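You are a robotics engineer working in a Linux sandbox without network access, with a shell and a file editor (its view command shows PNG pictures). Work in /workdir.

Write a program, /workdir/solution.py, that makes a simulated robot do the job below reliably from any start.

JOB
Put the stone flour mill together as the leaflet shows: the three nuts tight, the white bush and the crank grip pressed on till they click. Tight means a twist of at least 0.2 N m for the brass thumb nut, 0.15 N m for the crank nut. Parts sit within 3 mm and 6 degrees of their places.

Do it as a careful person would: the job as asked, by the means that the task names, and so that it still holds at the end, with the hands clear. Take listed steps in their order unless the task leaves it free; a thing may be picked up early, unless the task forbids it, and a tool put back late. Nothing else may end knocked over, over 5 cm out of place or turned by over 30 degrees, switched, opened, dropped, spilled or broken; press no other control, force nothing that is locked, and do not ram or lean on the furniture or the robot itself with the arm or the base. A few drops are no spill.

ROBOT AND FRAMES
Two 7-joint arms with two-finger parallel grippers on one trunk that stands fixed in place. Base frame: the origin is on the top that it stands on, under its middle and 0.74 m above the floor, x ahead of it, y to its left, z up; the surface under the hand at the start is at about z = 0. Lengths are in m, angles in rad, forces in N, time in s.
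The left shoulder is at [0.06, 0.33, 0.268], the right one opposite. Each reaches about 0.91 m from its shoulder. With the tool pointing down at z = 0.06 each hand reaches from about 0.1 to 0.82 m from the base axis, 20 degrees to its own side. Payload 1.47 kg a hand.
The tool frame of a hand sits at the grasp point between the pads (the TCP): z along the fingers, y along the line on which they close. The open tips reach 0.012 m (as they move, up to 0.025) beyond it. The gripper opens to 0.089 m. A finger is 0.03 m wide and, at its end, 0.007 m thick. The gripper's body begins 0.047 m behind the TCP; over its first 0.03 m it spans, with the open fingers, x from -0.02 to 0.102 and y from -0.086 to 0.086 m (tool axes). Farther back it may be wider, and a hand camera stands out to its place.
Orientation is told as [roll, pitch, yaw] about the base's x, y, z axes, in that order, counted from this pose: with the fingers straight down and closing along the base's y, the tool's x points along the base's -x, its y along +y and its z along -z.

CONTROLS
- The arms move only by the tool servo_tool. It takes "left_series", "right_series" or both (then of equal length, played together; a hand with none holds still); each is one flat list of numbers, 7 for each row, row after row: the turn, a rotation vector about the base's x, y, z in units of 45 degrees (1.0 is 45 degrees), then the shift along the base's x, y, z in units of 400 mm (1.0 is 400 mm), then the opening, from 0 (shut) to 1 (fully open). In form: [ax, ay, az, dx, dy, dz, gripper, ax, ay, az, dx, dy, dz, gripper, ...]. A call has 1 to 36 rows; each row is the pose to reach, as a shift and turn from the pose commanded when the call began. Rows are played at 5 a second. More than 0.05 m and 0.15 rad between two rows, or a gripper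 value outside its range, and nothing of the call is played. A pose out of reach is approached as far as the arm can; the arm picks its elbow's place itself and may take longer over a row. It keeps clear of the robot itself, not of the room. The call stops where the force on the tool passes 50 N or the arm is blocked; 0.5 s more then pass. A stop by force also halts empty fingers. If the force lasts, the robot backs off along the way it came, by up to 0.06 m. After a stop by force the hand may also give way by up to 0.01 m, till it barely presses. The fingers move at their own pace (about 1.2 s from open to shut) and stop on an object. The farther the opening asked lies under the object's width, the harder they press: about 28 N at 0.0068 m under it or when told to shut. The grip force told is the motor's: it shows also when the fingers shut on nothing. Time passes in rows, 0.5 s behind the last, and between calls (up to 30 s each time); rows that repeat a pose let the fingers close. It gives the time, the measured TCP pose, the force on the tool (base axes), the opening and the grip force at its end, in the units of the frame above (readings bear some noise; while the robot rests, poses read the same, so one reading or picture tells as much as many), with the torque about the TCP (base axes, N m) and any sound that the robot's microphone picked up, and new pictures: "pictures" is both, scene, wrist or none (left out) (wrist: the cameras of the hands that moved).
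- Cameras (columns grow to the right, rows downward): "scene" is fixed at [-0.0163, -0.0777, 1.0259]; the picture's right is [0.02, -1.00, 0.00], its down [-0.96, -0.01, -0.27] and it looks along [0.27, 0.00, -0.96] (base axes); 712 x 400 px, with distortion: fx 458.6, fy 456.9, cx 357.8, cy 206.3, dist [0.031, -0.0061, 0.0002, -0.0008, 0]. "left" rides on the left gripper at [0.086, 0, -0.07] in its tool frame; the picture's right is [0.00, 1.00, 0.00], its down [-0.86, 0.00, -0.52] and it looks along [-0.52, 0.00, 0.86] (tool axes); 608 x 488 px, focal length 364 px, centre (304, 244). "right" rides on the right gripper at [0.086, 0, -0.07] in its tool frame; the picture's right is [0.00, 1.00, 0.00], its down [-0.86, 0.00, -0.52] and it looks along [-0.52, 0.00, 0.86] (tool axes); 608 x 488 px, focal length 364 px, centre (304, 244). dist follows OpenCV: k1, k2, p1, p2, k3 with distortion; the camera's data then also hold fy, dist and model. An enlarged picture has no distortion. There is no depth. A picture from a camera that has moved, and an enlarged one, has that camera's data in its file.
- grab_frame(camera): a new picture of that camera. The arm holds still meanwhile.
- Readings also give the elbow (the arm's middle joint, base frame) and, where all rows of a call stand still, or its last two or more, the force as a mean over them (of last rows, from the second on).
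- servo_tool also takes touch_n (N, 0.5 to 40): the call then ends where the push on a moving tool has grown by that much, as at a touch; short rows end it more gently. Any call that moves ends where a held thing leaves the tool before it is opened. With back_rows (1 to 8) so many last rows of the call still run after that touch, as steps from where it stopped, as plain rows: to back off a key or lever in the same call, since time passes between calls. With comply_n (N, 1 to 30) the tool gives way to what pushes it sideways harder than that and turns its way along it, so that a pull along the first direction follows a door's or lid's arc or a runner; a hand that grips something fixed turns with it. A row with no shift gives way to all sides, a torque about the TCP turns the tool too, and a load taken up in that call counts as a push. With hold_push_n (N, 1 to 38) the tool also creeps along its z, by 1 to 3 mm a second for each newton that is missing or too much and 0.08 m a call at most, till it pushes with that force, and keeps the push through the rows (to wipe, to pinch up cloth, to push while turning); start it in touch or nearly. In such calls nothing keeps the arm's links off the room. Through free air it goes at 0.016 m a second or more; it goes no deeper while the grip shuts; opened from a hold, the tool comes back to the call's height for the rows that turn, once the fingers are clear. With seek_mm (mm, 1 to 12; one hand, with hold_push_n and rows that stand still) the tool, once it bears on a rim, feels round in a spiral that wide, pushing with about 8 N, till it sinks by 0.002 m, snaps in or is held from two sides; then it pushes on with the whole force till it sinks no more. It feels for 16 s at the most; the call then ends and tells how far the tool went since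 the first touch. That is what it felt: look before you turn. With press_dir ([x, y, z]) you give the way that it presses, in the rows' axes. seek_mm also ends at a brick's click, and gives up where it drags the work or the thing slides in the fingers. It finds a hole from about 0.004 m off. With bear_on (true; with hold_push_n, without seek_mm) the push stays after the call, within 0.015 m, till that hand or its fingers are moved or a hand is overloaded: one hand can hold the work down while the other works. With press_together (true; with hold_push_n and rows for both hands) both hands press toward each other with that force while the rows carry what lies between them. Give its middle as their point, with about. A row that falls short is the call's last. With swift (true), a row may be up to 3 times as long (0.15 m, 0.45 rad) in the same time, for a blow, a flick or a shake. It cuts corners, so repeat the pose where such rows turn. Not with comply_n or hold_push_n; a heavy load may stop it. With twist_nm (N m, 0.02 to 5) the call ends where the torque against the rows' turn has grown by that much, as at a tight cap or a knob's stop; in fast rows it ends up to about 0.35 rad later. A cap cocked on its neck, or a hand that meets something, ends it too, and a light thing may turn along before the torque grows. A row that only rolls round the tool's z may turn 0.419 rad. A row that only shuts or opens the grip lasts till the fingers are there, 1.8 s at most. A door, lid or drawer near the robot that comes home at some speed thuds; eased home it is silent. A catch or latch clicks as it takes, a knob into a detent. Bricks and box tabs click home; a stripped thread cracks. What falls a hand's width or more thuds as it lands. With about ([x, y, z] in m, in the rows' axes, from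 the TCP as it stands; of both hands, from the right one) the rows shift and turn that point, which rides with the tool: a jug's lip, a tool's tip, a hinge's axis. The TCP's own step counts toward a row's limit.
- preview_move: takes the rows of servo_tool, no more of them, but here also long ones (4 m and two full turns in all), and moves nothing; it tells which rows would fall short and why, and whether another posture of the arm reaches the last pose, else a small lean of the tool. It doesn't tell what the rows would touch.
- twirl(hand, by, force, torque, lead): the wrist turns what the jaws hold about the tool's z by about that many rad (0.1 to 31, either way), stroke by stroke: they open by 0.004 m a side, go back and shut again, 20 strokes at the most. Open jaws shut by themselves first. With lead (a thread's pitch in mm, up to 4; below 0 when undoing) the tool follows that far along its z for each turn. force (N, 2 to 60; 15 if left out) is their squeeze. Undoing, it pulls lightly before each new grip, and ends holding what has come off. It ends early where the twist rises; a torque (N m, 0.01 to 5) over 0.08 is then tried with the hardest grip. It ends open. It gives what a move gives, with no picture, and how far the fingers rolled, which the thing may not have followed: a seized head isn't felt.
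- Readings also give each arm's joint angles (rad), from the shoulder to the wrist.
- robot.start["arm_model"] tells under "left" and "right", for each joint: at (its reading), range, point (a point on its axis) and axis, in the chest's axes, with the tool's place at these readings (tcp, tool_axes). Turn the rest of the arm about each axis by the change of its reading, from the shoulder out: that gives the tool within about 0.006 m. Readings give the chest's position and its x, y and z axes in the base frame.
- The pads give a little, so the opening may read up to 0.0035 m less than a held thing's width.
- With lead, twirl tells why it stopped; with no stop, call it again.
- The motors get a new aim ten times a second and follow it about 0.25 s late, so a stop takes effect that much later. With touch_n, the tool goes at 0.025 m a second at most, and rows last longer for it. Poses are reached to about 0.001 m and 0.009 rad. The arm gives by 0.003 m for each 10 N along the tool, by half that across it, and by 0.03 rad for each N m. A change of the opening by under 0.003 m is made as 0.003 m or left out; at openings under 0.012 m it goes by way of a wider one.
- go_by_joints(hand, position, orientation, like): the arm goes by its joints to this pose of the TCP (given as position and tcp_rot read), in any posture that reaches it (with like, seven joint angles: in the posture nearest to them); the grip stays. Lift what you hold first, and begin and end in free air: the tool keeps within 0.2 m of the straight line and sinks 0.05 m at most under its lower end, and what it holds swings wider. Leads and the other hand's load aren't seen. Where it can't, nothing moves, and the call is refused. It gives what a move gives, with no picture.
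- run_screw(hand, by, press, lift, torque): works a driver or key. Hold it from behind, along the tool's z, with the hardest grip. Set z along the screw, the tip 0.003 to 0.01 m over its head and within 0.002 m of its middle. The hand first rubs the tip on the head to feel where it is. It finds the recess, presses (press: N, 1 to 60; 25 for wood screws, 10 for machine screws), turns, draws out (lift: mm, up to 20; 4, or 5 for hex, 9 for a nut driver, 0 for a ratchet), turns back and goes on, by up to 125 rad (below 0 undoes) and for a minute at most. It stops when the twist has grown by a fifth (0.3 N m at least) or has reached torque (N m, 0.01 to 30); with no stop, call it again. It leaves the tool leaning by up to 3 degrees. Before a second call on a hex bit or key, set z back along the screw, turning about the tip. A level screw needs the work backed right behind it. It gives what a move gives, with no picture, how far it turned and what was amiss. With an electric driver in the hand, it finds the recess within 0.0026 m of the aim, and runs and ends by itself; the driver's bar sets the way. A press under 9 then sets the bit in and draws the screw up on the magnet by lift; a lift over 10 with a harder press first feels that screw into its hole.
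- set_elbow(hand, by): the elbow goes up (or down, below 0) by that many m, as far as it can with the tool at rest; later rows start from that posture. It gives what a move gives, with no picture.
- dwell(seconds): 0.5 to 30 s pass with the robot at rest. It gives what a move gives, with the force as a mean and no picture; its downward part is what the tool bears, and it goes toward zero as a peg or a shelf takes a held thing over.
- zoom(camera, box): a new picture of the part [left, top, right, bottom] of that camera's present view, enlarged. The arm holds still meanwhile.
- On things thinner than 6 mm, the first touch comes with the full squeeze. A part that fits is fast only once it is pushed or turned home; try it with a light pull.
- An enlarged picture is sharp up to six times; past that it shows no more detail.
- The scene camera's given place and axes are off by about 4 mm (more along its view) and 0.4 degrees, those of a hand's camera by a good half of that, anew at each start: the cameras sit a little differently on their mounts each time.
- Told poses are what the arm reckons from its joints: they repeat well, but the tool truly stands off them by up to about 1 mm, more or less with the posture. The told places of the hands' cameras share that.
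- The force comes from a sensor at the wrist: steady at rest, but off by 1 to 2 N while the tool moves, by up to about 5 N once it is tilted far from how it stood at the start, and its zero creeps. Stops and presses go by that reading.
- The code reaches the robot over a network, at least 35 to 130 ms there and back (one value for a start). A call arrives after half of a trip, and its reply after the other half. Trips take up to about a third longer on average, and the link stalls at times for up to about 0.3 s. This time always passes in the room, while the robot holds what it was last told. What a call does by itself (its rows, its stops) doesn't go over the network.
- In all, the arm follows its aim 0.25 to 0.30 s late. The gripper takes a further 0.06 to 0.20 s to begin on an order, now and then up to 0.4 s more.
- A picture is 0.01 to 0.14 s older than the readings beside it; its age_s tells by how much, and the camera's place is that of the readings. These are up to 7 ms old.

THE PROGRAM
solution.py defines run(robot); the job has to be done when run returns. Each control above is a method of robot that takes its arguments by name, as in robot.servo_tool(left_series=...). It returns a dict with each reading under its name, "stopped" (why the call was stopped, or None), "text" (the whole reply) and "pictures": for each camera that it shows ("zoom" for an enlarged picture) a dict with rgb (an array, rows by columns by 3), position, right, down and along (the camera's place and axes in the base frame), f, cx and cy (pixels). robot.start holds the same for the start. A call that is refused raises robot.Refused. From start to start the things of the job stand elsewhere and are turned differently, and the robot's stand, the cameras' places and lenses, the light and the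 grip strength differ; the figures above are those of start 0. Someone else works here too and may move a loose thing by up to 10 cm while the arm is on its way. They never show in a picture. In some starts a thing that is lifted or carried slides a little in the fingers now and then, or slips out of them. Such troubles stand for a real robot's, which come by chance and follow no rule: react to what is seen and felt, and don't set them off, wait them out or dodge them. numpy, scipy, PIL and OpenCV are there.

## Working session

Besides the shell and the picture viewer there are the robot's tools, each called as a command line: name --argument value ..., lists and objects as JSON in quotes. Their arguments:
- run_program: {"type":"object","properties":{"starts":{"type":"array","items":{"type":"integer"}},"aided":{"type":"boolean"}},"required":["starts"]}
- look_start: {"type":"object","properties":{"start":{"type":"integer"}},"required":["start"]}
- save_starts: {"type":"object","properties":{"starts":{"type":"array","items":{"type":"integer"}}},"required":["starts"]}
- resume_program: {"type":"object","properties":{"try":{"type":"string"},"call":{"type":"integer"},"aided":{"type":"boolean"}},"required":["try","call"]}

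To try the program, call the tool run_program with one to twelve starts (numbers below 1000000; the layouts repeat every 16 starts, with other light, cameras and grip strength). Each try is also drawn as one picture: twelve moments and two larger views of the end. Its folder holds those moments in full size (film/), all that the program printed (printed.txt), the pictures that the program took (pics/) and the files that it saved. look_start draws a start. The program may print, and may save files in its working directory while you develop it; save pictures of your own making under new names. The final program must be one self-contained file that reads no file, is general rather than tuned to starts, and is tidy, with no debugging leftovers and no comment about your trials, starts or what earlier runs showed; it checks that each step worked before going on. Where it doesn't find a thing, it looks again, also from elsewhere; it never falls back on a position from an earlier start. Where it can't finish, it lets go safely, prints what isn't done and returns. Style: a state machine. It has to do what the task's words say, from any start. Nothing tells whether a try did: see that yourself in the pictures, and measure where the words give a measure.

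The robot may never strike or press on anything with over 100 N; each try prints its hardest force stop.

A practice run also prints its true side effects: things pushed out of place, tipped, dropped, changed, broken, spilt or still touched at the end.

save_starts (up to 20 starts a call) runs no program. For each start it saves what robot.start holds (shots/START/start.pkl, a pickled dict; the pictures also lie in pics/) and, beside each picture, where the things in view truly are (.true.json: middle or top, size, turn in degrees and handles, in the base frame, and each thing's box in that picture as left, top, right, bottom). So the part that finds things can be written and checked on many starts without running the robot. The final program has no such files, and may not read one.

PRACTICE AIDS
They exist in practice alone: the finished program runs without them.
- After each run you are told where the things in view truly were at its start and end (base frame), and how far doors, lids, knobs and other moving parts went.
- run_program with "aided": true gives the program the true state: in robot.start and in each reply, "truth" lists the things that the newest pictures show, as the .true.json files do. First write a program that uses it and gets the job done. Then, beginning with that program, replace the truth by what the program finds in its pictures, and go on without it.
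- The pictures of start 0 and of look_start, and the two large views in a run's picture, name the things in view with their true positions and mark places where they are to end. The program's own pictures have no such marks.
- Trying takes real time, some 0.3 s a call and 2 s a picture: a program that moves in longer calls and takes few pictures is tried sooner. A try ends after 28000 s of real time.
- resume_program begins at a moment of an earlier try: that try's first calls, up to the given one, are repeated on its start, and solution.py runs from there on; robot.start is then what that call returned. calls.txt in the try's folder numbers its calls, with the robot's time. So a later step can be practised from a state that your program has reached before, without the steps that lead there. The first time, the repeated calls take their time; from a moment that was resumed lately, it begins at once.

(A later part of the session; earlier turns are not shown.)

run_program --starts '[142,143,144,145,146,147,148,149,150,151,152,153]'

```text
start 142: the program ran to its end; ended at 1217 s after 642 calls; force stops 0; side effects: none; picture: runs/042_start142/film.png
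truly, at the start (base frame, m): mill base middle [0.35, -0.088, 0.06], turned -96.0 degrees; flour drawer middle [0.406, -0.312, 0.017], turned 83.0 degrees; cork pad middle [0.312, 0.153, 0.004], turned -38.0 degrees; stone spring middle [0.416, 0.108, 0.008], turned 147.0 degrees; runner stone middle [0.348, 0.262, 0.01], turned -165.0 degrees; stone casing middle [0.46, 0.299, 0.026], turned -32.0 degrees; mill pillar middle [0.17, -0.031, 0.027], turned 77.0 degrees; mill pillar middle [0.369, -0.229, 0.027], turned 133.0 degrees; mill bridge middle [0.575, 0.064, 0.004], turned -159.0 degrees; grain hopper middle [0.209, -0.106, 0.028], turned 28.0 degrees; hopper lid middle [0.337, -0.462, 0.007], turned 39.0 degrees; drive shaft middle [0.457, -0.01, 0.062], turned -106.0 degrees; mill crank middle [0.156, -0.398, 0.013], turned -105.0 degrees; crank washer middle [0.377, 0.088, 0.003], turned 59.0 degrees; brass thumb nut middle [0.302, -0.374, 0.009], turned 86.0 degrees; shaft bush middle [0.447, -0.117, 0.008], turned -33.0 degrees
truly, at the end (base frame, m): mill base middle [0.35, -0.088, 0.06], turned -96.0 degrees; flour drawer middle [0.33, -0.087, 0.026], turned -96.0 degrees; mill pillar middle [0.345, -0.142, 0.073], turned 157.0 degrees; mill bridge middle [0.35, -0.089, 0.104], turned 84.0 degrees; grain hopper middle [0.35, -0.089, 0.13], turned 101.0 degrees; hopper lid middle [0.35, -0.089, 0.159], turned 114.0 degrees; mill crank middle [0.347, -0.125, 0.188], turned -96.0 degrees; crank washer middle [0.35, -0.089, 0.186], turned -24.0 degrees; brass thumb nut middle [0.344, -0.142, 0.116], turned 101.0 degrees; shaft bush middle [0.35, -0.089, 0.166], turned 5.0 degrees; crank nut middle [0.35, -0.09, 0.197], turned -51.0 degrees; crank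 grip middle [0.343, -0.162, 0.202], turned -22.0 degrees; corner post middle [0.237, -0.66, 0.073], turned -90.0 degrees; warmer pane middle [0.255, -0.77, 0.054], turned -90.0 degrees; heat dial middle [0.137, -0.71, 0.008], turned -65.0 degrees; corner post middle [0.287, -0.66, 0.073], turned -90.0 degrees

start 143: the program ran to its end; ended at 1195 s after 621 calls; force stops 0; side effects: none; picture: runs/042_start143/film.png
truly, at the start (base frame, m): mill base middle [0.197, -0.001, 0.06], turned 178.0 degrees; flour drawer middle [0.4, -0.277, 0.017], turned -79.0 degrees; cork pad middle [0.415, 0.288, 0.004], turned 142.0 degrees; bed stone middle [0.325, 0.262, 0.008], turned -49.0 degrees; stone spring middle [0.215, 0.281, 0.008], turned 70.0 degrees; runner stone middle [0.33, 0.389, 0.01], turned -117.0 degrees; stone casing middle [0.212, 0.135, 0.026], turned 19.0 degrees; mill pillar middle [0.268, -0.095, 0.027], turned -137.0 degrees; mill pillar middle [0.295, -0.327, 0.027], turned -63.0 degrees; mill bridge middle [0.607, 0.215, 0.004], turned 8.0 degrees; grain hopper middle [0.338, -0.133, 0.028], turned 119.0 degrees; drive shaft middle [0.404, -0.045, 0.062], turned -84.0 degrees; mill crank middle [0.423, 0.093, 0.013], turned 139.0 degrees; crank washer middle [0.294, 0.099, 0.003], turned -86.0 degrees; brass thumb nut middle [0.479, -0.101, 0.009], turned -168.0 degrees; brass thumb nut middle [0.321, -0.001, 0.009], turned -56.0 degrees
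truly, at the end (base frame, m): mill base middle [0.197, -0.001, 0.06], turned 178.0 degrees; stone casing middle [0.197, -0.001, 0.073], turned 92.0 degrees; mill pillar middle [0.143, 0.001, 0.073], turned -154.0 degrees; mill pillar middle [0.251, -0.003, 0.073], turned -5.0 degrees; mill bridge middle [0.198, -0.002, 0.104], turned -2.0 degrees; grain hopper middle [0.197, -0.002, 0.13], turned 102.0 degrees; hopper lid middle [0.197, -0.002, 0.159], turned 122.0 degrees; drive shaft middle [0.197, -0.001, 0.141], turned -9.0 degrees; mill crank middle [0.161, 0.0, 0.188], turned 178.0 degrees; crank washer middle [0.196, -0.001, 0.186], turned 46.0 degrees; brass thumb nut middle [0.251, -0.003, 0.116], turned 164.0 degrees; brass thumb nut middle [0.143, 0.0, 0.116], turned -68.0 degrees; shaft bush middle [0.197, -0.002, 0.166], turned 114.0 degrees; crank nut middle [0.196, -0.002, 0.197], turned -92.0 degrees; crank grip middle [0.124, 0.001, 0.202], turned 100.0 degrees; warmer pane middle [0.255, -0.67, 0.054], turned -90.0 degrees

start 144: the program ran to its end; ended at 516 s after 304 calls; force stops 0; side effects: none; picture: runs/042_start144/film.png
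truly, at the start (base frame, m): mill base middle [0.313, 0.021, 0.06], turned 7.0 degrees; flour drawer middle [0.187, -0.285, 0.017], turned -141.0 degrees; cork pad middle [0.133, 0.039, 0.004], turned 16.0 degrees; bed stone middle [0.173, 0.271, 0.008], turned -176.0 degrees; stone spring middle [0.182, 0.167, 0.008], turned 134.0 degrees; runner stone middle [0.103, 0.164, 0.01], turned -118.0 degrees; stone casing middle [0.588, 0.067, 0.026], turned -161.0 degrees; mill pillar middle [0.32, -0.136, 0.027], turned 153.0 degrees; mill pillar middle [0.317, -0.077, 0.027], turned 51.0 degrees; mill bridge middle [0.481, 0.043, 0.004], turned 79.0 degrees; grain hopper middle [0.375, -0.322, 0.028], turned -171.0 degrees; hopper lid middle [0.319, -0.222, 0.007], turned 124.0 degrees; drive shaft middle [0.377, 0.125, 0.062], turned -120.0 degrees; mill crank middle [0.413, -0.182, 0.013], turned -87.0 degrees; crank washer middle [0.453, 0.235, 0.003], turned -80.0 degrees; brass thumb nut middle [0.075, -0.087, 0.009], turned 62.0 degrees
truly, at the end (base frame, m): mill base middle [0.313, 0.021, 0.06], turned 7.0 degrees; flour drawer middle [0.315, 0.0, 0.026], turned 7.0 degrees; cork pad middle [0.313, 0.021, 0.055], turned -9.0 degrees; bed stone middle [0.332, 0.055, 0.062], turned -105.0 degrees; stone spring middle [0.312, 0.021, 0.067], turned 113.0 degrees; runner stone middle [0.103, 0.164, 0.01], turned -118.0 degrees; stone casing middle [0.588, 0.067, 0.026], turned -161.0 degrees; mill pillar middle [0.185, -0.104, 0.027], turned -177.0 degrees; mill pillar middle [0.184, -0.04, 0.027], turned 51.0 degrees; mill bridge middle [0.481, 0.043, 0.004], turned 79.0 degrees; grain hopper middle [0.375, -0.322, 0.028], turned -171.0 degrees; hopper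 lid middle [0.319, -0.222, 0.007], turned 124.0 degrees; drive shaft middle [0.377, 0.125, 0.062], turned -120.0 degrees; mill crank middle [0.413, -0.182, 0.013], turned -87.0 degrees; crank washer middle [0.453, 0.235, 0.003], turned -80.0 degrees; brass thumb nut middle [0.075, -0.087, 0.009], turned 62.0 degrees
not done: the bed stone is not fitted

start 145: the program ran to its end; ended at 1316 s after 712 calls; force stops 0; side effects: none; picture: runs/042_start145/film.png
truly, at the start (base frame, m): mill base middle [0.359, 0.025, 0.06], turned -86.0 degrees; cork pad middle [0.183, 0.135, 0.004], turned 169.0 degrees; bed stone middle [0.049, 0.16, 0.008], turned -69.0 degrees; stone spring middle [0.426, 0.338, 0.008], turned -161.0 degrees; runner stone middle [0.579, 0.121, 0.01], turned 179.0 degrees; stone casing middle [0.308, 0.233, 0.026], turned -158.0 degrees; mill pillar middle [0.279, -0.079, 0.027], turned 80.0 degrees; mill pillar middle [0.494, -0.041, 0.027], turned -86.0 degrees; mill bridge middle [0.264, 0.35, 0.004], turned -2.0 degrees; grain hopper middle [0.479, 0.156, 0.028], turned 150.0 degrees; hopper lid middle [0.425, -0.242, 0.007], turned -95.0 degrees; drive shaft middle [0.453, 0.065, 0.062], turned -77.0 degrees; mill crank middle [0.303, -0.166, 0.013], turned 43.0 degrees; crank washer middle [0.442, 0.423, 0.003], turned -1.0 degrees; brass thumb nut middle [0.262, 0.044, 0.009], turned 31.0 degrees; brass thumb nut middle [0.059, -0.137, 0.009], turned 71.0 degrees
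truly, at the end (base frame, m): mill base middle [0.359, 0.024, 0.06], turned -86.0 degrees; flour drawer middle [0.338, 0.023, 0.026], turned -86.0 degrees; stone casing middle [0.359, 0.024, 0.073], turned 176.0 degrees; mill pillar middle [0.363, -0.029, 0.073], turned 115.0 degrees; mill pillar middle [0.356, 0.078, 0.073], turned -7.0 degrees; mill bridge middle [0.36, 0.024, 0.104], turned 94.0 degrees; grain hopper middle [0.359, 0.025, 0.13], turned 154.0 degrees; hopper lid middle [0.359, 0.024, 0.159], turned -60.0 degrees; mill crank middle [0.362, -0.011, 0.188], turned -86.0 degrees; crank washer middle [0.359, 0.024, 0.186], turned -177.0 degrees; brass thumb nut middle [0.363, -0.029, 0.116], turned 9.0 degrees; brass thumb nut middle [0.355, 0.078, 0.116], turned 20.0 degrees; shaft bush middle [0.359, 0.024, 0.166], turned -72.0 degrees; crank nut middle [0.359, 0.024, 0.197], turned 76.0 degrees; crank grip middle [0.365, -0.048, 0.202], turned -67.0 degrees; warmer pane middle [0.255, -0.67, 0.054], turned -90.0 degrees

start 146: the program ran to its end; ended at 1250 s after 680 calls; force stops 0; side effects: none; picture: runs/042_start146/film.png
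truly, at the start (base frame, m): mill base middle [0.324, 0.064, 0.06], turned -20.0 degrees; flour drawer middle [0.327, -0.062, 0.017], turned -87.0 degrees; cork pad middle [0.333, 0.209, 0.004], turned -18.0 degrees; bed stone middle [0.446, 0.229, 0.008], turned -96.0 degrees; stone spring middle [0.155, 0.134, 0.008], turned -23.0 degrees; runner stone middle [0.45, -0.051, 0.01], turned -81.0 degrees; stone casing middle [0.198, 0.26, 0.026], turned 26.0 degrees; mill pillar middle [0.134, -0.251, 0.027], turned -5.0 degrees; mill pillar middle [0.144, -0.204, 0.027], turned -9.0 degrees; mill bridge middle [0.48, 0.355, 0.004], turned -73.0 degrees; grain hopper middle [0.12, 0.001, 0.028], turned 83.0 degrees; hopper lid middle [0.374, -0.192, 0.007], turned -28.0 degrees; drive shaft middle [0.471, 0.11, 0.062], turned -66.0 degrees; mill crank middle [0.411, -0.287, 0.013], turned 156.0 degrees; crank washer middle [0.203, 0.432, 0.003], turned 87.0 degrees; brass thumb nut middle [0.508, -0.298, 0.009], turned 2.0 degrees
truly, at the end (base frame, m): mill base middle [0.324, 0.064, 0.06], turned -20.0 degrees; flour drawer middle [0.317, 0.045, 0.026], turned -20.0 degrees; stone casing middle [0.323, 0.064, 0.073], turned 6.0 degrees; mill pillar middle [0.274, 0.083, 0.073], turned -41.0 degrees; mill pillar middle [0.375, 0.045, 0.073], turned 0.0 degrees; mill bridge middle [0.324, 0.064, 0.104], turned -21.0 degrees; grain hopper middle [0.324, 0.063, 0.13], turned 92.0 degrees; hopper lid middle [0.325, 0.063, 0.159], turned -21.0 degrees; mill crank middle [0.358, 0.051, 0.188], turned -20.0 degrees; crank washer middle [0.325, 0.063, 0.186], turned 159.0 degrees; brass thumb nut middle [0.273, 0.083, 0.116], turned 1.0 degrees; brass thumb nut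 middle [0.375, 0.045, 0.116], turned 169.0 degrees; shaft bush middle [0.325, 0.063, 0.166], turned 140.0 degrees; crank nut middle [0.326, 0.063, 0.197], turned -30.0 degrees; crank grip middle [0.393, 0.038, 0.202], turned 174.0 degrees; warmer pane middle [0.255, -0.67, 0.054], turned -90.0 degrees

start 147: the program ran to its end; ended at 1570 s after 841 calls; force stops 0; side effects: none; picture: runs/042_start147/film.png
truly, at the start (base frame, m): mill base middle [0.353, -0.084, 0.06], turned 114.0 degrees; flour drawer middle [0.298, -0.255, 0.017], turned 88.0 degrees; bed stone middle [0.163, 0.0, 0.008], turned 26.0 degrees; stone spring middle [0.426, 0.22, 0.008], turned 138.0 degrees; runner stone middle [0.493, 0.283, 0.01], turned -140.0 degrees; stone casing middle [0.416, 0.081, 0.026], turned -83.0 degrees; mill pillar middle [0.429, -0.282, 0.027], turned 139.0 degrees; mill pillar middle [0.387, -0.283, 0.027], turned 53.0 degrees; mill bridge middle [0.546, 0.113, 0.004], turned 44.0 degrees; grain hopper middle [0.115, -0.082, 0.028], turned -1.0 degrees; hopper lid middle [0.188, -0.405, 0.007], turned 26.0 degrees; drive shaft middle [0.477, -0.044, 0.062], turned -64.0 degrees; mill crank middle [0.429, -0.221, 0.013], turned 151.0 degrees; crank washer middle [0.204, 0.141, 0.003], turned -126.0 degrees; brass thumb nut middle [0.214, -0.157, 0.009], turned 72.0 degrees; brass thumb nut middle [0.193, -0.084, 0.009], turned -1.0 degrees
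truly, at the end (base frame, m): mill base middle [0.3, -0.032, 0.06], turned 121.0 degrees; mill bridge middle [0.3, -0.032, 0.104], turned 120.0 degrees; grain hopper middle [0.299, -0.032, 0.13], turned 15.0 degrees; hopper lid middle [0.299, -0.032, 0.159], turned 96.0 degrees; drive shaft middle [0.299, -0.032, 0.141], turned -67.0 degrees; mill crank middle [0.281, -0.001, 0.188], turned 120.0 degrees; crank washer middle [0.298, -0.032, 0.186], turned -163.0 degrees; brass thumb nut middle [0.272, 0.014, 0.116], turned -56.0 degrees; shaft bush middle [0.299, -0.032, 0.166], turned -7.0 degrees; crank nut middle [0.298, -0.031, 0.197], turned -96.0 degrees; crank grip middle [0.262, 0.032, 0.202], turned -40.0 degrees; corner post middle [0.237, -0.66, 0.073], turned -90.0 degrees; warmer pane middle [0.255, -0.77, 0.054], turned -90.0 degrees; heat dial middle [0.137, -0.71, 0.008], turned -65.0 degrees; corner post middle [0.287, -0.66, 0.073], turned -90.0 degrees; warmer pane middle [0.3, -0.77, 0.054], turned -90.0 degrees

start 148: the program ran to its end; ended at 1707 s after 931 calls; force stops 0; side effects: none; picture: runs/042_start148/film.png
truly, at the start (base frame, m): mill base middle [0.351, 0.034, 0.06], turned -91.0 degrees; flour drawer middle [0.21, -0.175, 0.017], turned -88.0 degrees; cork pad middle [0.244, -0.087, 0.004], turned 160.0 degrees; bed stone middle [0.204, 0.232, 0.008], turned 166.0 degrees; stone spring middle [0.367, 0.357, 0.008], turned 139.0 degrees; runner stone middle [0.301, 0.318, 0.01], turned -53.0 degrees; stone casing middle [0.303, 0.214, 0.026], turned -118.0 degrees; mill pillar middle [0.209, -0.34, 0.027], turned 119.0 degrees; mill pillar middle [0.3, -0.258, 0.027], turned -79.0 degrees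; mill bridge middle [0.413, 0.24, 0.004], turned -67.0 degrees; grain hopper middle [0.133, -0.025, 0.028], turned 25.0 degrees; hopper lid middle [0.385, -0.365, 0.007], turned -179.0 degrees; drive shaft middle [0.489, 0.08, 0.062], turned -56.0 degrees; mill crank middle [0.4, -0.173, 0.013], turned 34.0 degrees; crank washer middle [0.272, 0.06, 0.003], turned 35.0 degrees; brass thumb nut middle [0.166, -0.254, 0.009], turned 156.0 degrees
truly, at the end (base frame, m): mill base middle [0.351, 0.034, 0.06], turned -91.0 degrees; flour drawer middle [0.331, 0.034, 0.026], turned -91.0 degrees; stone casing middle [0.351, 0.034, 0.073], turned -134.0 degrees; mill pillar middle [0.352, 0.088, 0.073], turned -167.0 degrees; mill pillar middle [0.35, -0.02, 0.073], turned -65.0 degrees; mill bridge middle [0.351, 0.033, 0.104], turned -91.0 degrees; grain hopper middle [0.351, 0.034, 0.13], turned 54.0 degrees; hopper lid middle [0.351, 0.033, 0.159], turned -122.0 degrees; drive shaft middle [0.351, 0.033, 0.141], turned 82.0 degrees; mill crank middle [0.35, -0.002, 0.188], turned -91.0 degrees; crank washer middle [0.351, 0.033, 0.186], turned -42.0 degrees; brass thumb nut middle [0.352, 0.088, 0.116], turned 154.0 degrees; brass thumb nut middle [0.349, -0.02, 0.116], turned -177.0 degrees; shaft bush middle [0.351, 0.033, 0.166], turned 56.0 degrees; crank nut middle [0.351, 0.032, 0.197], turned 83.0 degrees; crank grip middle [0.35, -0.04, 0.202], turned -103.0 degrees

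start 149: the program ran to its end; ended at 1495 s after 734 calls; force stops 0; side effects: none; picture: runs/042_start149/film.png
truly, at the start (base frame, m): mill base middle [0.221, 0.074, 0.06], turned -171.0 degrees; flour drawer middle [0.287, -0.107, 0.017], turned 2.0 degrees; cork pad middle [0.424, -0.14, 0.004], turned 174.0 degrees; bed stone middle [0.354, 0.379, 0.008], turned 152.0 degrees; stone casing middle [0.52, 0.075, 0.026], turned -96.0 degrees; mill pillar middle [0.359, -0.095, 0.027], turned 112.0 degrees; mill pillar middle [0.107, 0.006, 0.027], turned -91.0 degrees; mill bridge middle [0.425, 0.103, 0.004], turned 100.0 degrees; grain hopper middle [0.3, -0.335, 0.028], turned 52.0 degrees; hopper lid middle [0.124, -0.219, 0.007], turned -172.0 degrees; drive shaft middle [0.416, -0.008, 0.062], turned -87.0 degrees; mill crank middle [0.341, -0.217, 0.013], turned -9.0 degrees; crank washer middle [0.325, 0.278, 0.003], turned 33.0 degrees; brass thumb nut middle [0.192, -0.224, 0.009], turned 18.0 degrees; brass thumb nut middle [0.316, -0.412, 0.009], turned -12.0 degrees; shaft bush middle [0.372, -0.354, 0.008], turned 95.0 degrees
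truly, at the end (base frame, m): mill base middle [0.25, 0.074, 0.06], turned -174.0 degrees; flour drawer middle [0.247, 0.095, 0.026], turned -174.0 degrees; stone casing middle [0.25, 0.075, 0.073], turned -60.0 degrees; mill pillar middle [0.303, 0.08, 0.073], turned 135.0 degrees; mill pillar middle [0.196, 0.069, 0.073], turned -85.0 degrees; mill bridge middle [0.25, 0.074, 0.104], turned 6.0 degrees; grain hopper middle [0.25, 0.074, 0.13], turned 118.0 degrees; hopper lid middle [0.25, 0.074, 0.159], turned -150.0 degrees; drive shaft middle [0.249, 0.074, 0.141], turned 60.0 degrees; mill crank middle [0.214, 0.07, 0.189], turned -173.0 degrees; crank washer middle [0.249, 0.074, 0.186], turned 118.0 degrees; brass thumb nut middle [0.196, 0.069, 0.116], turned 43.0 degrees; brass thumb nut middle [0.303, 0.08, 0.116], turned 42.0 degrees; shaft bush middle [0.25, 0.074, 0.166], turned 146.0 degrees; crank nut middle [0.249, 0.074, 0.197], turned 67.0 degrees; crank grip middle [0.177, 0.066, 0.202], turned 171.0 degrees

start 150: the program ran to its end; ended at 1618 s after 865 calls; force stops 0; side effects: none; picture: runs/042_start150/film.png
truly, at the start (base frame, m): mill base middle [0.58, -0.131, 0.06], turned 9.0 degrees; flour drawer middle [0.273, -0.432, 0.017], turned -20.0 degrees; cork pad middle [0.386, 0.087, 0.004], turned 108.0 degrees; bed stone middle [0.297, 0.131, 0.008], turned 11.0 degrees; stone spring middle [0.538, 0.025, 0.008], turned -172.0 degrees; stone casing middle [0.299, -0.161, 0.026], turned -31.0 degrees; mill pillar middle [0.234, -0.653, 0.027], turned 158.0 degrees; mill pillar middle [0.236, -0.567, 0.027], turned 80.0 degrees; mill bridge middle [0.203, -0.225, 0.004], turned 82.0 degrees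; grain hopper middle [0.419, -0.565, 0.028], turned -5.0 degrees; hopper lid middle [0.073, -0.534, 0.007], turned 65.0 degrees; drive shaft middle [0.473, -0.232, 0.062], turned -78.0 degrees; mill crank middle [0.477, -0.429, 0.013], turned -98.0 degrees; crank washer middle [0.511, 0.129, 0.003], turned 140.0 degrees; brass thumb nut middle [0.156, -0.43, 0.009], turned 168.0 degrees; brass thumb nut middle [0.378, -0.452, 0.009], turned 17.0 degrees
truly, at the end (base frame, m): mill base middle [0.57, -0.108, 0.06], turned 11.0 degrees; flour drawer middle [0.574, -0.128, 0.026], turned 10.0 degrees; stone casing middle [0.571, -0.108, 0.073], turned -35.0 degrees; mill pillar middle [0.624, -0.098, 0.073], turned 148.0 degrees; mill bridge middle [0.57, -0.108, 0.104], turned 11.0 degrees; grain hopper middle [0.571, -0.108, 0.13], turned 52.0 degrees; hopper lid middle [0.57, -0.108, 0.159], turned -150.0 degrees; drive shaft middle [0.571, -0.108, 0.141], turned 64.0 degrees; mill crank middle [0.605, -0.102, 0.189], turned 11.0 degrees; crank washer middle [0.57, -0.108, 0.186], turned -107.0 degrees; brass thumb nut middle [0.517, -0.118, 0.116], turned 155.0 degrees; brass thumb nut middle [0.623, -0.098, 0.116], turned 34.0 degrees; shaft bush middle [0.57, -0.108, 0.166], turned -75.0 degrees; crank nut middle [0.571, -0.108, 0.197], turned -89.0 degrees; crank grip middle [0.642, -0.095, 0.203], turned -65.0 degrees; corner post middle [0.237, -0.86, 0.073], turned -90.0 degrees

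start 151: the program ran to its end; ended at 1624 s after 838 calls; force stops 0; side effects: none; picture: runs/042_start151/film.png
truly, at the start (base frame, m): mill base middle [0.351, -0.073, 0.06], turned -97.0 degrees; bed stone middle [0.202, 0.277, 0.008], turned 52.0 degrees; stone spring middle [0.338, 0.211, 0.008], turned 166.0 degrees; runner stone middle [0.345, 0.139, 0.01], turned -106.0 degrees; stone casing middle [0.227, -0.048, 0.026], turned -55.0 degrees; mill pillar middle [0.476, -0.137, 0.027], turned -95.0 degrees; mill pillar middle [0.388, -0.272, 0.027], turned -179.0 degrees; mill bridge middle [0.421, 0.273, 0.004], turned -88.0 degrees; grain hopper middle [0.445, -0.398, 0.028], turned 116.0 degrees; hopper lid middle [0.293, -0.433, 0.007], turned -123.0 degrees; drive shaft middle [0.449, -0.066, 0.062], turned -82.0 degrees; mill crank middle [0.497, 0.026, 0.013], turned 102.0 degrees; crank washer middle [0.558, 0.068, 0.003], turned -152.0 degrees; brass thumb nut middle [0.348, -0.271, 0.009], turned 173.0 degrees; brass thumb nut middle [0.201, -0.312, 0.009], turned 119.0 degrees; shaft bush middle [0.394, -0.326, 0.008], turned 106.0 degrees
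truly, at the end (base frame, m): mill base middle [0.351, -0.073, 0.06], turned -97.0 degrees; flour drawer middle [0.331, -0.07, 0.026], turned -97.0 degrees; stone casing middle [0.351, -0.072, 0.073], turned -33.0 degrees; mill pillar middle [0.344, -0.126, 0.073], turned -148.0 degrees; mill pillar middle [0.358, -0.019, 0.073], turned -126.0 degrees; mill bridge middle [0.351, -0.073, 0.104], turned -97.0 degrees; grain hopper middle [0.351, -0.073, 0.13], turned 167.0 degrees; hopper lid middle [0.351, -0.073, 0.159], turned -50.0 degrees; drive shaft middle [0.351, -0.073, 0.141], turned 76.0 degrees; mill crank middle [0.347, -0.109, 0.188], turned -96.0 degrees; crank washer middle [0.351, -0.074, 0.186], turned 37.0 degrees; brass thumb nut middle [0.344, -0.126, 0.116], turned 157.0 degrees; brass thumb nut middle [0.357, -0.019, 0.116], turned 116.0 degrees; shaft bush middle [0.351, -0.073, 0.166], turned 143.0 degrees; crank nut middle [0.351, -0.074, 0.197], turned -27.0 degrees; crank grip middle [0.343, -0.146, 0.202], turned 168.0 degrees

start 152: the program ran to its end; ended at 1352 s after 740 calls; force stops 0; side effects: none; picture: runs/042_start152/film.png
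truly, at the start (base frame, m): mill base middle [0.366, 0.172, 0.06], turned -89.0 degrees; flour drawer middle [0.145, -0.162, 0.017], turned -114.0 degrees; cork pad middle [0.249, 0.068, 0.004], turned -82.0 degrees; bed stone middle [0.143, 0.237, 0.008], turned -118.0 degrees; stone spring middle [0.2, 0.217, 0.008], turned 132.0 degrees; runner stone middle [0.259, 0.166, 0.01], turned 95.0 degrees; stone casing middle [0.171, 0.457, 0.026], turned -124.0 degrees; mill pillar middle [0.413, 0.031, 0.027], turned 16.0 degrees; mill pillar middle [0.47, -0.032, 0.027], turned 89.0 degrees; mill bridge middle [0.328, 0.408, 0.004], turned 160.0 degrees; grain hopper middle [0.117, -0.002, 0.028], turned 116.0 degrees; hopper lid middle [0.483, 0.131, 0.007], turned 83.0 degrees; drive shaft middle [0.5, 0.225, 0.062], turned -105.0 degrees; mill crank middle [0.298, -0.056, 0.013], turned 161.0 degrees; crank washer middle [0.442, 0.461, 0.003], turned -50.0 degrees; brass thumb nut middle [0.335, 0.004, 0.009], turned 142.0 degrees
truly, at the end (base frame, m): mill base middle [0.366, 0.172, 0.06], turned -89.0 degrees; flour drawer middle [0.345, 0.172, 0.026], turned -89.0 degrees; stone casing middle [0.365, 0.173, 0.073], turned 133.0 degrees; mill pillar middle [0.367, 0.118, 0.073], turned 18.0 degrees; mill pillar middle [0.365, 0.227, 0.073], turned 134.0 degrees; mill bridge middle [0.366, 0.172, 0.104], turned 91.0 degrees; grain hopper middle [0.365, 0.172, 0.13], turned 161.0 degrees; hopper lid middle [0.365, 0.172, 0.159], turned 81.0 degrees; drive shaft middle [0.365, 0.172, 0.141], turned 24.0 degrees; mill crank middle [0.366, 0.136, 0.188], turned -89.0 degrees; crank washer middle [0.365, 0.172, 0.186], turned -33.0 degrees; brass thumb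 nut middle [0.367, 0.118, 0.116], turned 134.0 degrees; shaft bush middle [0.365, 0.172, 0.166], turned -38.0 degrees; crank nut middle [0.365, 0.171, 0.197], turned 61.0 degrees; crank grip middle [0.367, 0.099, 0.202], turned -158.0 degrees; docker frame middle [0.333, 0.736, 0.088], turned -90.0 degrees

start 153: the program ran to its end; ended at 1349 s after 725 calls; force stops 0; side effects: none; picture: runs/042_start153/film.png
truly, at the start (base frame, m): mill base middle [0.284, 0.123, 0.06], turned -85.0 degrees; cork pad middle [0.271, -0.038, 0.004], turned -85.0 degrees; bed stone middle [0.373, 0.294, 0.008], turned -40.0 degrees; runner stone middle [0.483, 0.313, 0.01], turned -174.0 degrees; mill pillar middle [0.518, -0.094, 0.027], turned 150.0 degrees; mill pillar middle [0.089, 0.087, 0.027], turned 124.0 degrees; mill bridge middle [0.612, 0.294, 0.004], turned 146.0 degrees; grain hopper middle [0.388, 0.153, 0.028], turned -163.0 degrees; hopper lid middle [0.47, 0.033, 0.007], turned 13.0 degrees; drive shaft middle [0.499, 0.138, 0.062], turned -56.0 degrees; mill crank middle [0.453, -0.069, 0.013], turned 107.0 degrees; brass thumb nut middle [0.34, -0.153, 0.009], turned 130.0 degrees; brass thumb nut middle [0.49, -0.21, 0.009], turned 77.0 degrees; shaft bush middle [0.368, -0.1, 0.008], turned 41.0 degrees; crank nut middle [0.495, 0.21, 0.009], turned 162.0 degrees; crank grip middle [0.401, 0.418, 0.012], turned -21.0 degrees
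truly, at the end (base frame, m): mill base middle [0.284, 0.123, 0.06], turned -85.0 degrees; flour drawer middle [0.264, 0.121, 0.026], turned -85.0 degrees; stone casing middle [0.284, 0.123, 0.073], turned 148.0 degrees; mill pillar middle [0.289, 0.069, 0.073], turned 114.0 degrees; mill bridge middle [0.284, 0.122, 0.104], turned 95.0 degrees; grain hopper middle [0.284, 0.123, 0.13], turned -157.0 degrees; hopper lid middle [0.284, 0.122, 0.159], turned 44.0 degrees; mill crank middle [0.287, 0.087, 0.188], turned -85.0 degrees; crank washer middle [0.284, 0.122, 0.186], turned 81.0 degrees; brass thumb nut middle [0.289, 0.069, 0.116], turned 125.0 degrees; brass thumb nut middle [0.279, 0.176, 0.116], turned 86.0 degrees; shaft bush middle [0.284, 0.122, 0.166], turned 44.0 degrees; crank nut middle [0.284, 0.121, 0.197], turned -176.0 degrees; crank grip middle [0.29, 0.05, 0.202], turned 168.0 degrees; warmer pane middle [0.255, -0.57, 0.054], turned -90.0 degrees; warmer pane middle [0.3, -0.57, 0.054], turned -90.0 degrees
```

```bash
cd /workdir/work; python3 sm.py 042 | cut -c1-220
```

```text
== 042_start142
  end LEAVE t 1211 real 3071
== 042_start143
  end LEAVE t 1189 real 3202
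== 042_start144
  c165 t293 f053 !! call 166 go_by_joints {'stopped (left hand)': 'the held thing left the tool; the commanded pose is now the measured one'}
  c165 t293 f053 bed stone: could not bring it over the mill and measure both: the left hand did not get there
  c167 t296 f053 bed stone: the bed stone is not where it was
  c167 t296 f053 bed stone: not found: bed stone
  c302 t506 f053 not done: the bed stone is not fitted
  end LEAVE t 506 real 902
== 042_start145
  end LEAVE t 1309 real 3378
== 042_start146
  end LEAVE t 1243 real 3149
== 042_start147
  c170 t324 f064 !! call 171 go_by_joints {'stopped (left hand)': 'the held thing left the tool; the commanded pose is now the measured one'}
  c170 t324 f064 runner stone: could not bring it over the mill and measure both: the left hand did not get there
  c172 t326 f064 runner stone: the runner stone is not where it was
  c360 t696 f123 !! call 364 servo_tool {'stopped in row 4 (left hand)': 'the held thing left the tool; the commanded pose is now the measured one'}
  c360 t696 f123 brass nut: could not pick it up: it did not come along
  c366 t704 f123 brass nut: the brass nut is not where it was
  c613 t1147 f216 !! call 614 servo_tool {'heard': 'thud', 'stopped in row 6 (right hand)': 'the held thing left the tool; the commanded pose is now the measured one'}
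  c613 t1147 f216 washer: could not bring it over the mill and measure both: the right hand did not get there
  c615 t1150 f216 washer: the washer is not where it was
  end LEAVE t 1565 real 3554
== 042_start148
  c56 t120 f010 !! call 60 servo_tool {'stopped in row 4 (right hand)': 'the held thing left the tool; the commanded pose is now the measured one'}
  c56 t120 f010 drawer: could not pick it up: it did not come along
  c62 t128 f010 drawer: the washer is not where it was
  c106 t198 f015 !! call 108 go_by_joints {'stopped (left hand)': 'the held thing left the tool; the commanded pose is now the measured one'}
  c106 t198 f015 drawer: could not put it on a free spot of the table: the left hand did not get there
  c109 t202 f015 drawer: the washer is not where it was
  c234 t418 f056 !! call 235 servo_tool {'heard': 'thud'}
  c234 t418 f056 !! call 236 go_by_joints {'stopped (left hand)': 'the held thing left the tool; the commanded pose is now the measured one'}
  c234 t418 f056 runner stone: could not bring it over the mill and measure both: the left hand did not get there
  c237 t422 f056 runner stone: the runner stone is not where it was
  c363 t639 f101 !! call 367 servo_tool {'stopped in row 4 (right hand)': 'the held thing left the tool; the commanded pose is now the measured one'}
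  c363 t639 f101 bridge: could not pick it up: it did not come along
  c369 t648 f101 bridge: the bridge is not where it was
  c485 t885 f125 !! call 486 go_by_joints {'stopped (right hand)': 'the held thing left the tool; the commanded pose is now the measured one'}
  c485 t885 f125 brass nut: could not put it on a free spot of the table: the right hand did not get there
  c487 t888 f125 brass nut: the brass nut is not where it was
  c655 t1211 f182 !! call 657 go_by_joints {'heard': 'thud', 'stopped (left hand)': 'the held thing left the tool; the commanded pose is now the measured one'}
  c655 t1211 f182 bush: could not bring it over the mill and measure both: the left hand did not get there
  c658 t1216 f182 bush: the bush is not where it was
  c712 t1304 f200 !! call 729 servo_tool {'stopped in row 5 (right hand)': 'the held thing left the tool; the commanded pose is now the measured one'}
  end LEAVE t 1700 real 3692
== 042_start149
  c172 t363 f060 runner stone: the runner stone is not where it was
  end LEAVE t 1488 real 3514
== 042_start150
  c105 t216 f039 !! call 106 go_by_joints {'stopped (right hand)': 'the held thing left the tool; the commanded pose is now the measured one'}
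  c105 t216 f039 bed stone: could not bring it over the mill and measure both: the right hand did not get there
  c107 t219 f039 bed stone: the bed stone is not where it was
  c164 t312 f056 !! call 168 servo_tool {'stopped in row 4 (right hand)': 'the held thing left the tool; the commanded pose is now the measured one'}
  c164 t312 f056 runner stone: could not pick it up: it did not come along
  c170 t322 f056 runner stone: the runner stone is not where it was
  c301 t553 f101 !! call 302 servo_tool {'heard': 'thud', 'stopped in row 5 (left hand)': 'the held thing left the tool; the commanded pose is now the measured one'}
  c301 t553 f101 bridge: could not bring it over the mill and measure both: the left hand did not get there
  c303 t556 f101 bridge: the bridge is not where it was
  c351 t637 f105 !! call 352 servo_tool {'heard': 'thud', 'stopped in row 5 (left hand)': 'the held thing left the tool; the commanded pose is now the measured one'}
  c351 t637 f105 bridge: could not bring it over the mill and measure both: the left hand did not get there
  c353 t641 f105 bridge: the bridge is not where it was
  end LEAVE t 1612 real 3578
== 042_start151
  c92 t188 f022 !! call 93 servo_tool {'stopped in row 4 (right hand)': 'the held thing left the tool; the commanded pose is now the measured one'}
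  c92 t188 f022 drawer: could not put it on a free spot of the table: the right hand did not get there
  c94 t190 f022 drawer: the drawer is not where it was
  c214 t415 f066 !! call 215 servo_tool {'stopped in row 4 (right hand)': 'the held thing left the tool; the commanded pose is now the measured one'}
  c214 t415 f066 runner stone: could not bring it over the mill and measure both: the right hand did not get there
  c216 t418 f066 runner stone: the runner stone is not where it was
  c536 t1074 f174 !! call 540 servo_tool {'stopped in row 4 (right hand)': 'the held thing left the tool; the commanded pose is now the measured one'}
  c536 t1074 f174 lid: could not pick it up: it did not come along
  c542 t1084 f174 lid: the lid is not where it was
  end LEAVE t 1618 real 3823
== 042_start152
  c89 t168 f025 drawer: the drawer is not where it was
  c691 t1278 f249 crank grip: it stuck 13 mm from its seat
  end LEAVE t 1347 real 3420
== 042_start153
  c618 t1210 f221 crank grip: it stuck 13 mm from its seat
  c675 t1274 f252 crank grip: it stuck 14 mm from its seat
  end LEAVE t 1344 real 3529
```

```bash
cd /workdir/runs/042_start144; grep -n "bed stone" log.txt | head -5; awk '/errand bed stone/{f=1} f' log.txt | grep -v "thing " | cut -c1-200 | head -120
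```

```text
6:    thing bed stone    [172.39 272.09   8.  ] yaw -0 lean 0.00
133:  errand bed stone left from [172.39 272.09   8.  ] to [248. 136.   0.] ease 1.14 w 48.0 lean 0.60 q7 -0.0 0.4
135:    fit 046 bed stone    d [ 0.38 -0.25  0.  ] turn [ 0.  0. -0.] share 0.66 n 439
137:    fit 047 bed stone    d [ 0.58 -0.54 -0.  ] turn [-0.  0. -0.] share 0.70 n 404
138:    fit 048 bed stone    d [-0.06  0.    0.07] turn [-0.1 -0.1  0. ] share 0.73 n 407
  errand bed stone left from [172.39 272.09   8.  ] to [248. 136.   0.] ease 1.14 w 48.0 lean 0.60 q7 -0.0 0.4
LOCATE  [call 140 t 254 real 484]
    fit 046 bed stone    d [ 0.38 -0.25  0.  ] turn [ 0.  0. -0.] share 0.66 n 439
GRASP  [call 147 t 267 real 500]
    fit 047 bed stone    d [ 0.58 -0.54 -0.  ] turn [-0.  0. -0.] share 0.70 n 404
    fit 048 bed stone    d [-0.06  0.    0.07] turn [-0.1 -0.1  0. ] share 0.73 n 407
    width 48.1 F [ 0.  -0.9  0.8] grip 24.3 off [ 0.95 -0.01  0.03]
SET_DOWN  [call 151 t 274 real 510]
    fit 049 bed stone    d [-0.33  0.01  0.34] turn [-0.  -0.1 -0. ] share 0.74 n 407
    fit 050 bed stone    d [-0.62 -0.32  0.  ] turn [0. 0. 0.] share 0.77 n 439
[call 157 t 283] 
CHOOSE  [call 157 t 283 real 523]
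  errand bed stone left from [247.38 135.68   8.  ] to SEAT ease 1.16 w 48.0 lean 0.00 q7 0.0 0.2
LOCATE  [call 157 t 283 real 523]
    fit 051 bed stone    d [ 0.43 -0.11  0.  ] turn [ 0.  0. -0.] share 0.84 n 515
GRASP  [call 161 t 287 real 528]
    fit 052 bed stone    d [ 0.24  0.25 -0.  ] turn [-0. -0.  0.] share 0.76 n 479
    fit 053 bed stone    d [-0.08  0.01  0.12] turn [-0.1 -0.2 -0. ] share 0.79 n 480
    width 47.6 F [ 0.5 -0.3 -0.8] grip 24.2 off [0.36 0.01 0.1 ]
ALIGN  [call 165 t 293 real 540]
bed stone: could not bring it over the mill and measure both: the left hand did not get there
RECOVER  [call 166 t 295 real 543]
SEARCH  [call 167 t 296 real 544]
bed stone: the bed stone is not where it was
SURVEY  [call 167 t 296 real 544]
bed stone: not found: bed stone
    cpu 5.5
SURVEY  [call 203 t 351 real 643]
bed stone: not found: bed stone
    cpu 5.9
SURVEY  [call 236 t 401 real 725]
bed stone: not found: bed stone
    cpu 5.7
SURVEY  [call 269 t 453 real 810]
bed stone: not found: bed stone
    cpu 5.7
LEAVE  [call 302 t 506 real 902]
not done: the bed stone is not fitted
not done: the runner stone is not fitted
not done: the pillar is not fitted
not done: the pillar is not fitted
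not done: the casing is not fitted
not done: the bridge is not fitted
not done: the brass nut is not fitted
not done: the brass nut is not fitted
not done: the hopper is not fitted
not done: the shaft is not fitted
not done: the lid is not fitted
not done: the bush is not fitted
not done: the crank is not fitted
not done: the washer is not fitted
not done: the crank nut is not fitted
not done: the crank grip is not fitted
```

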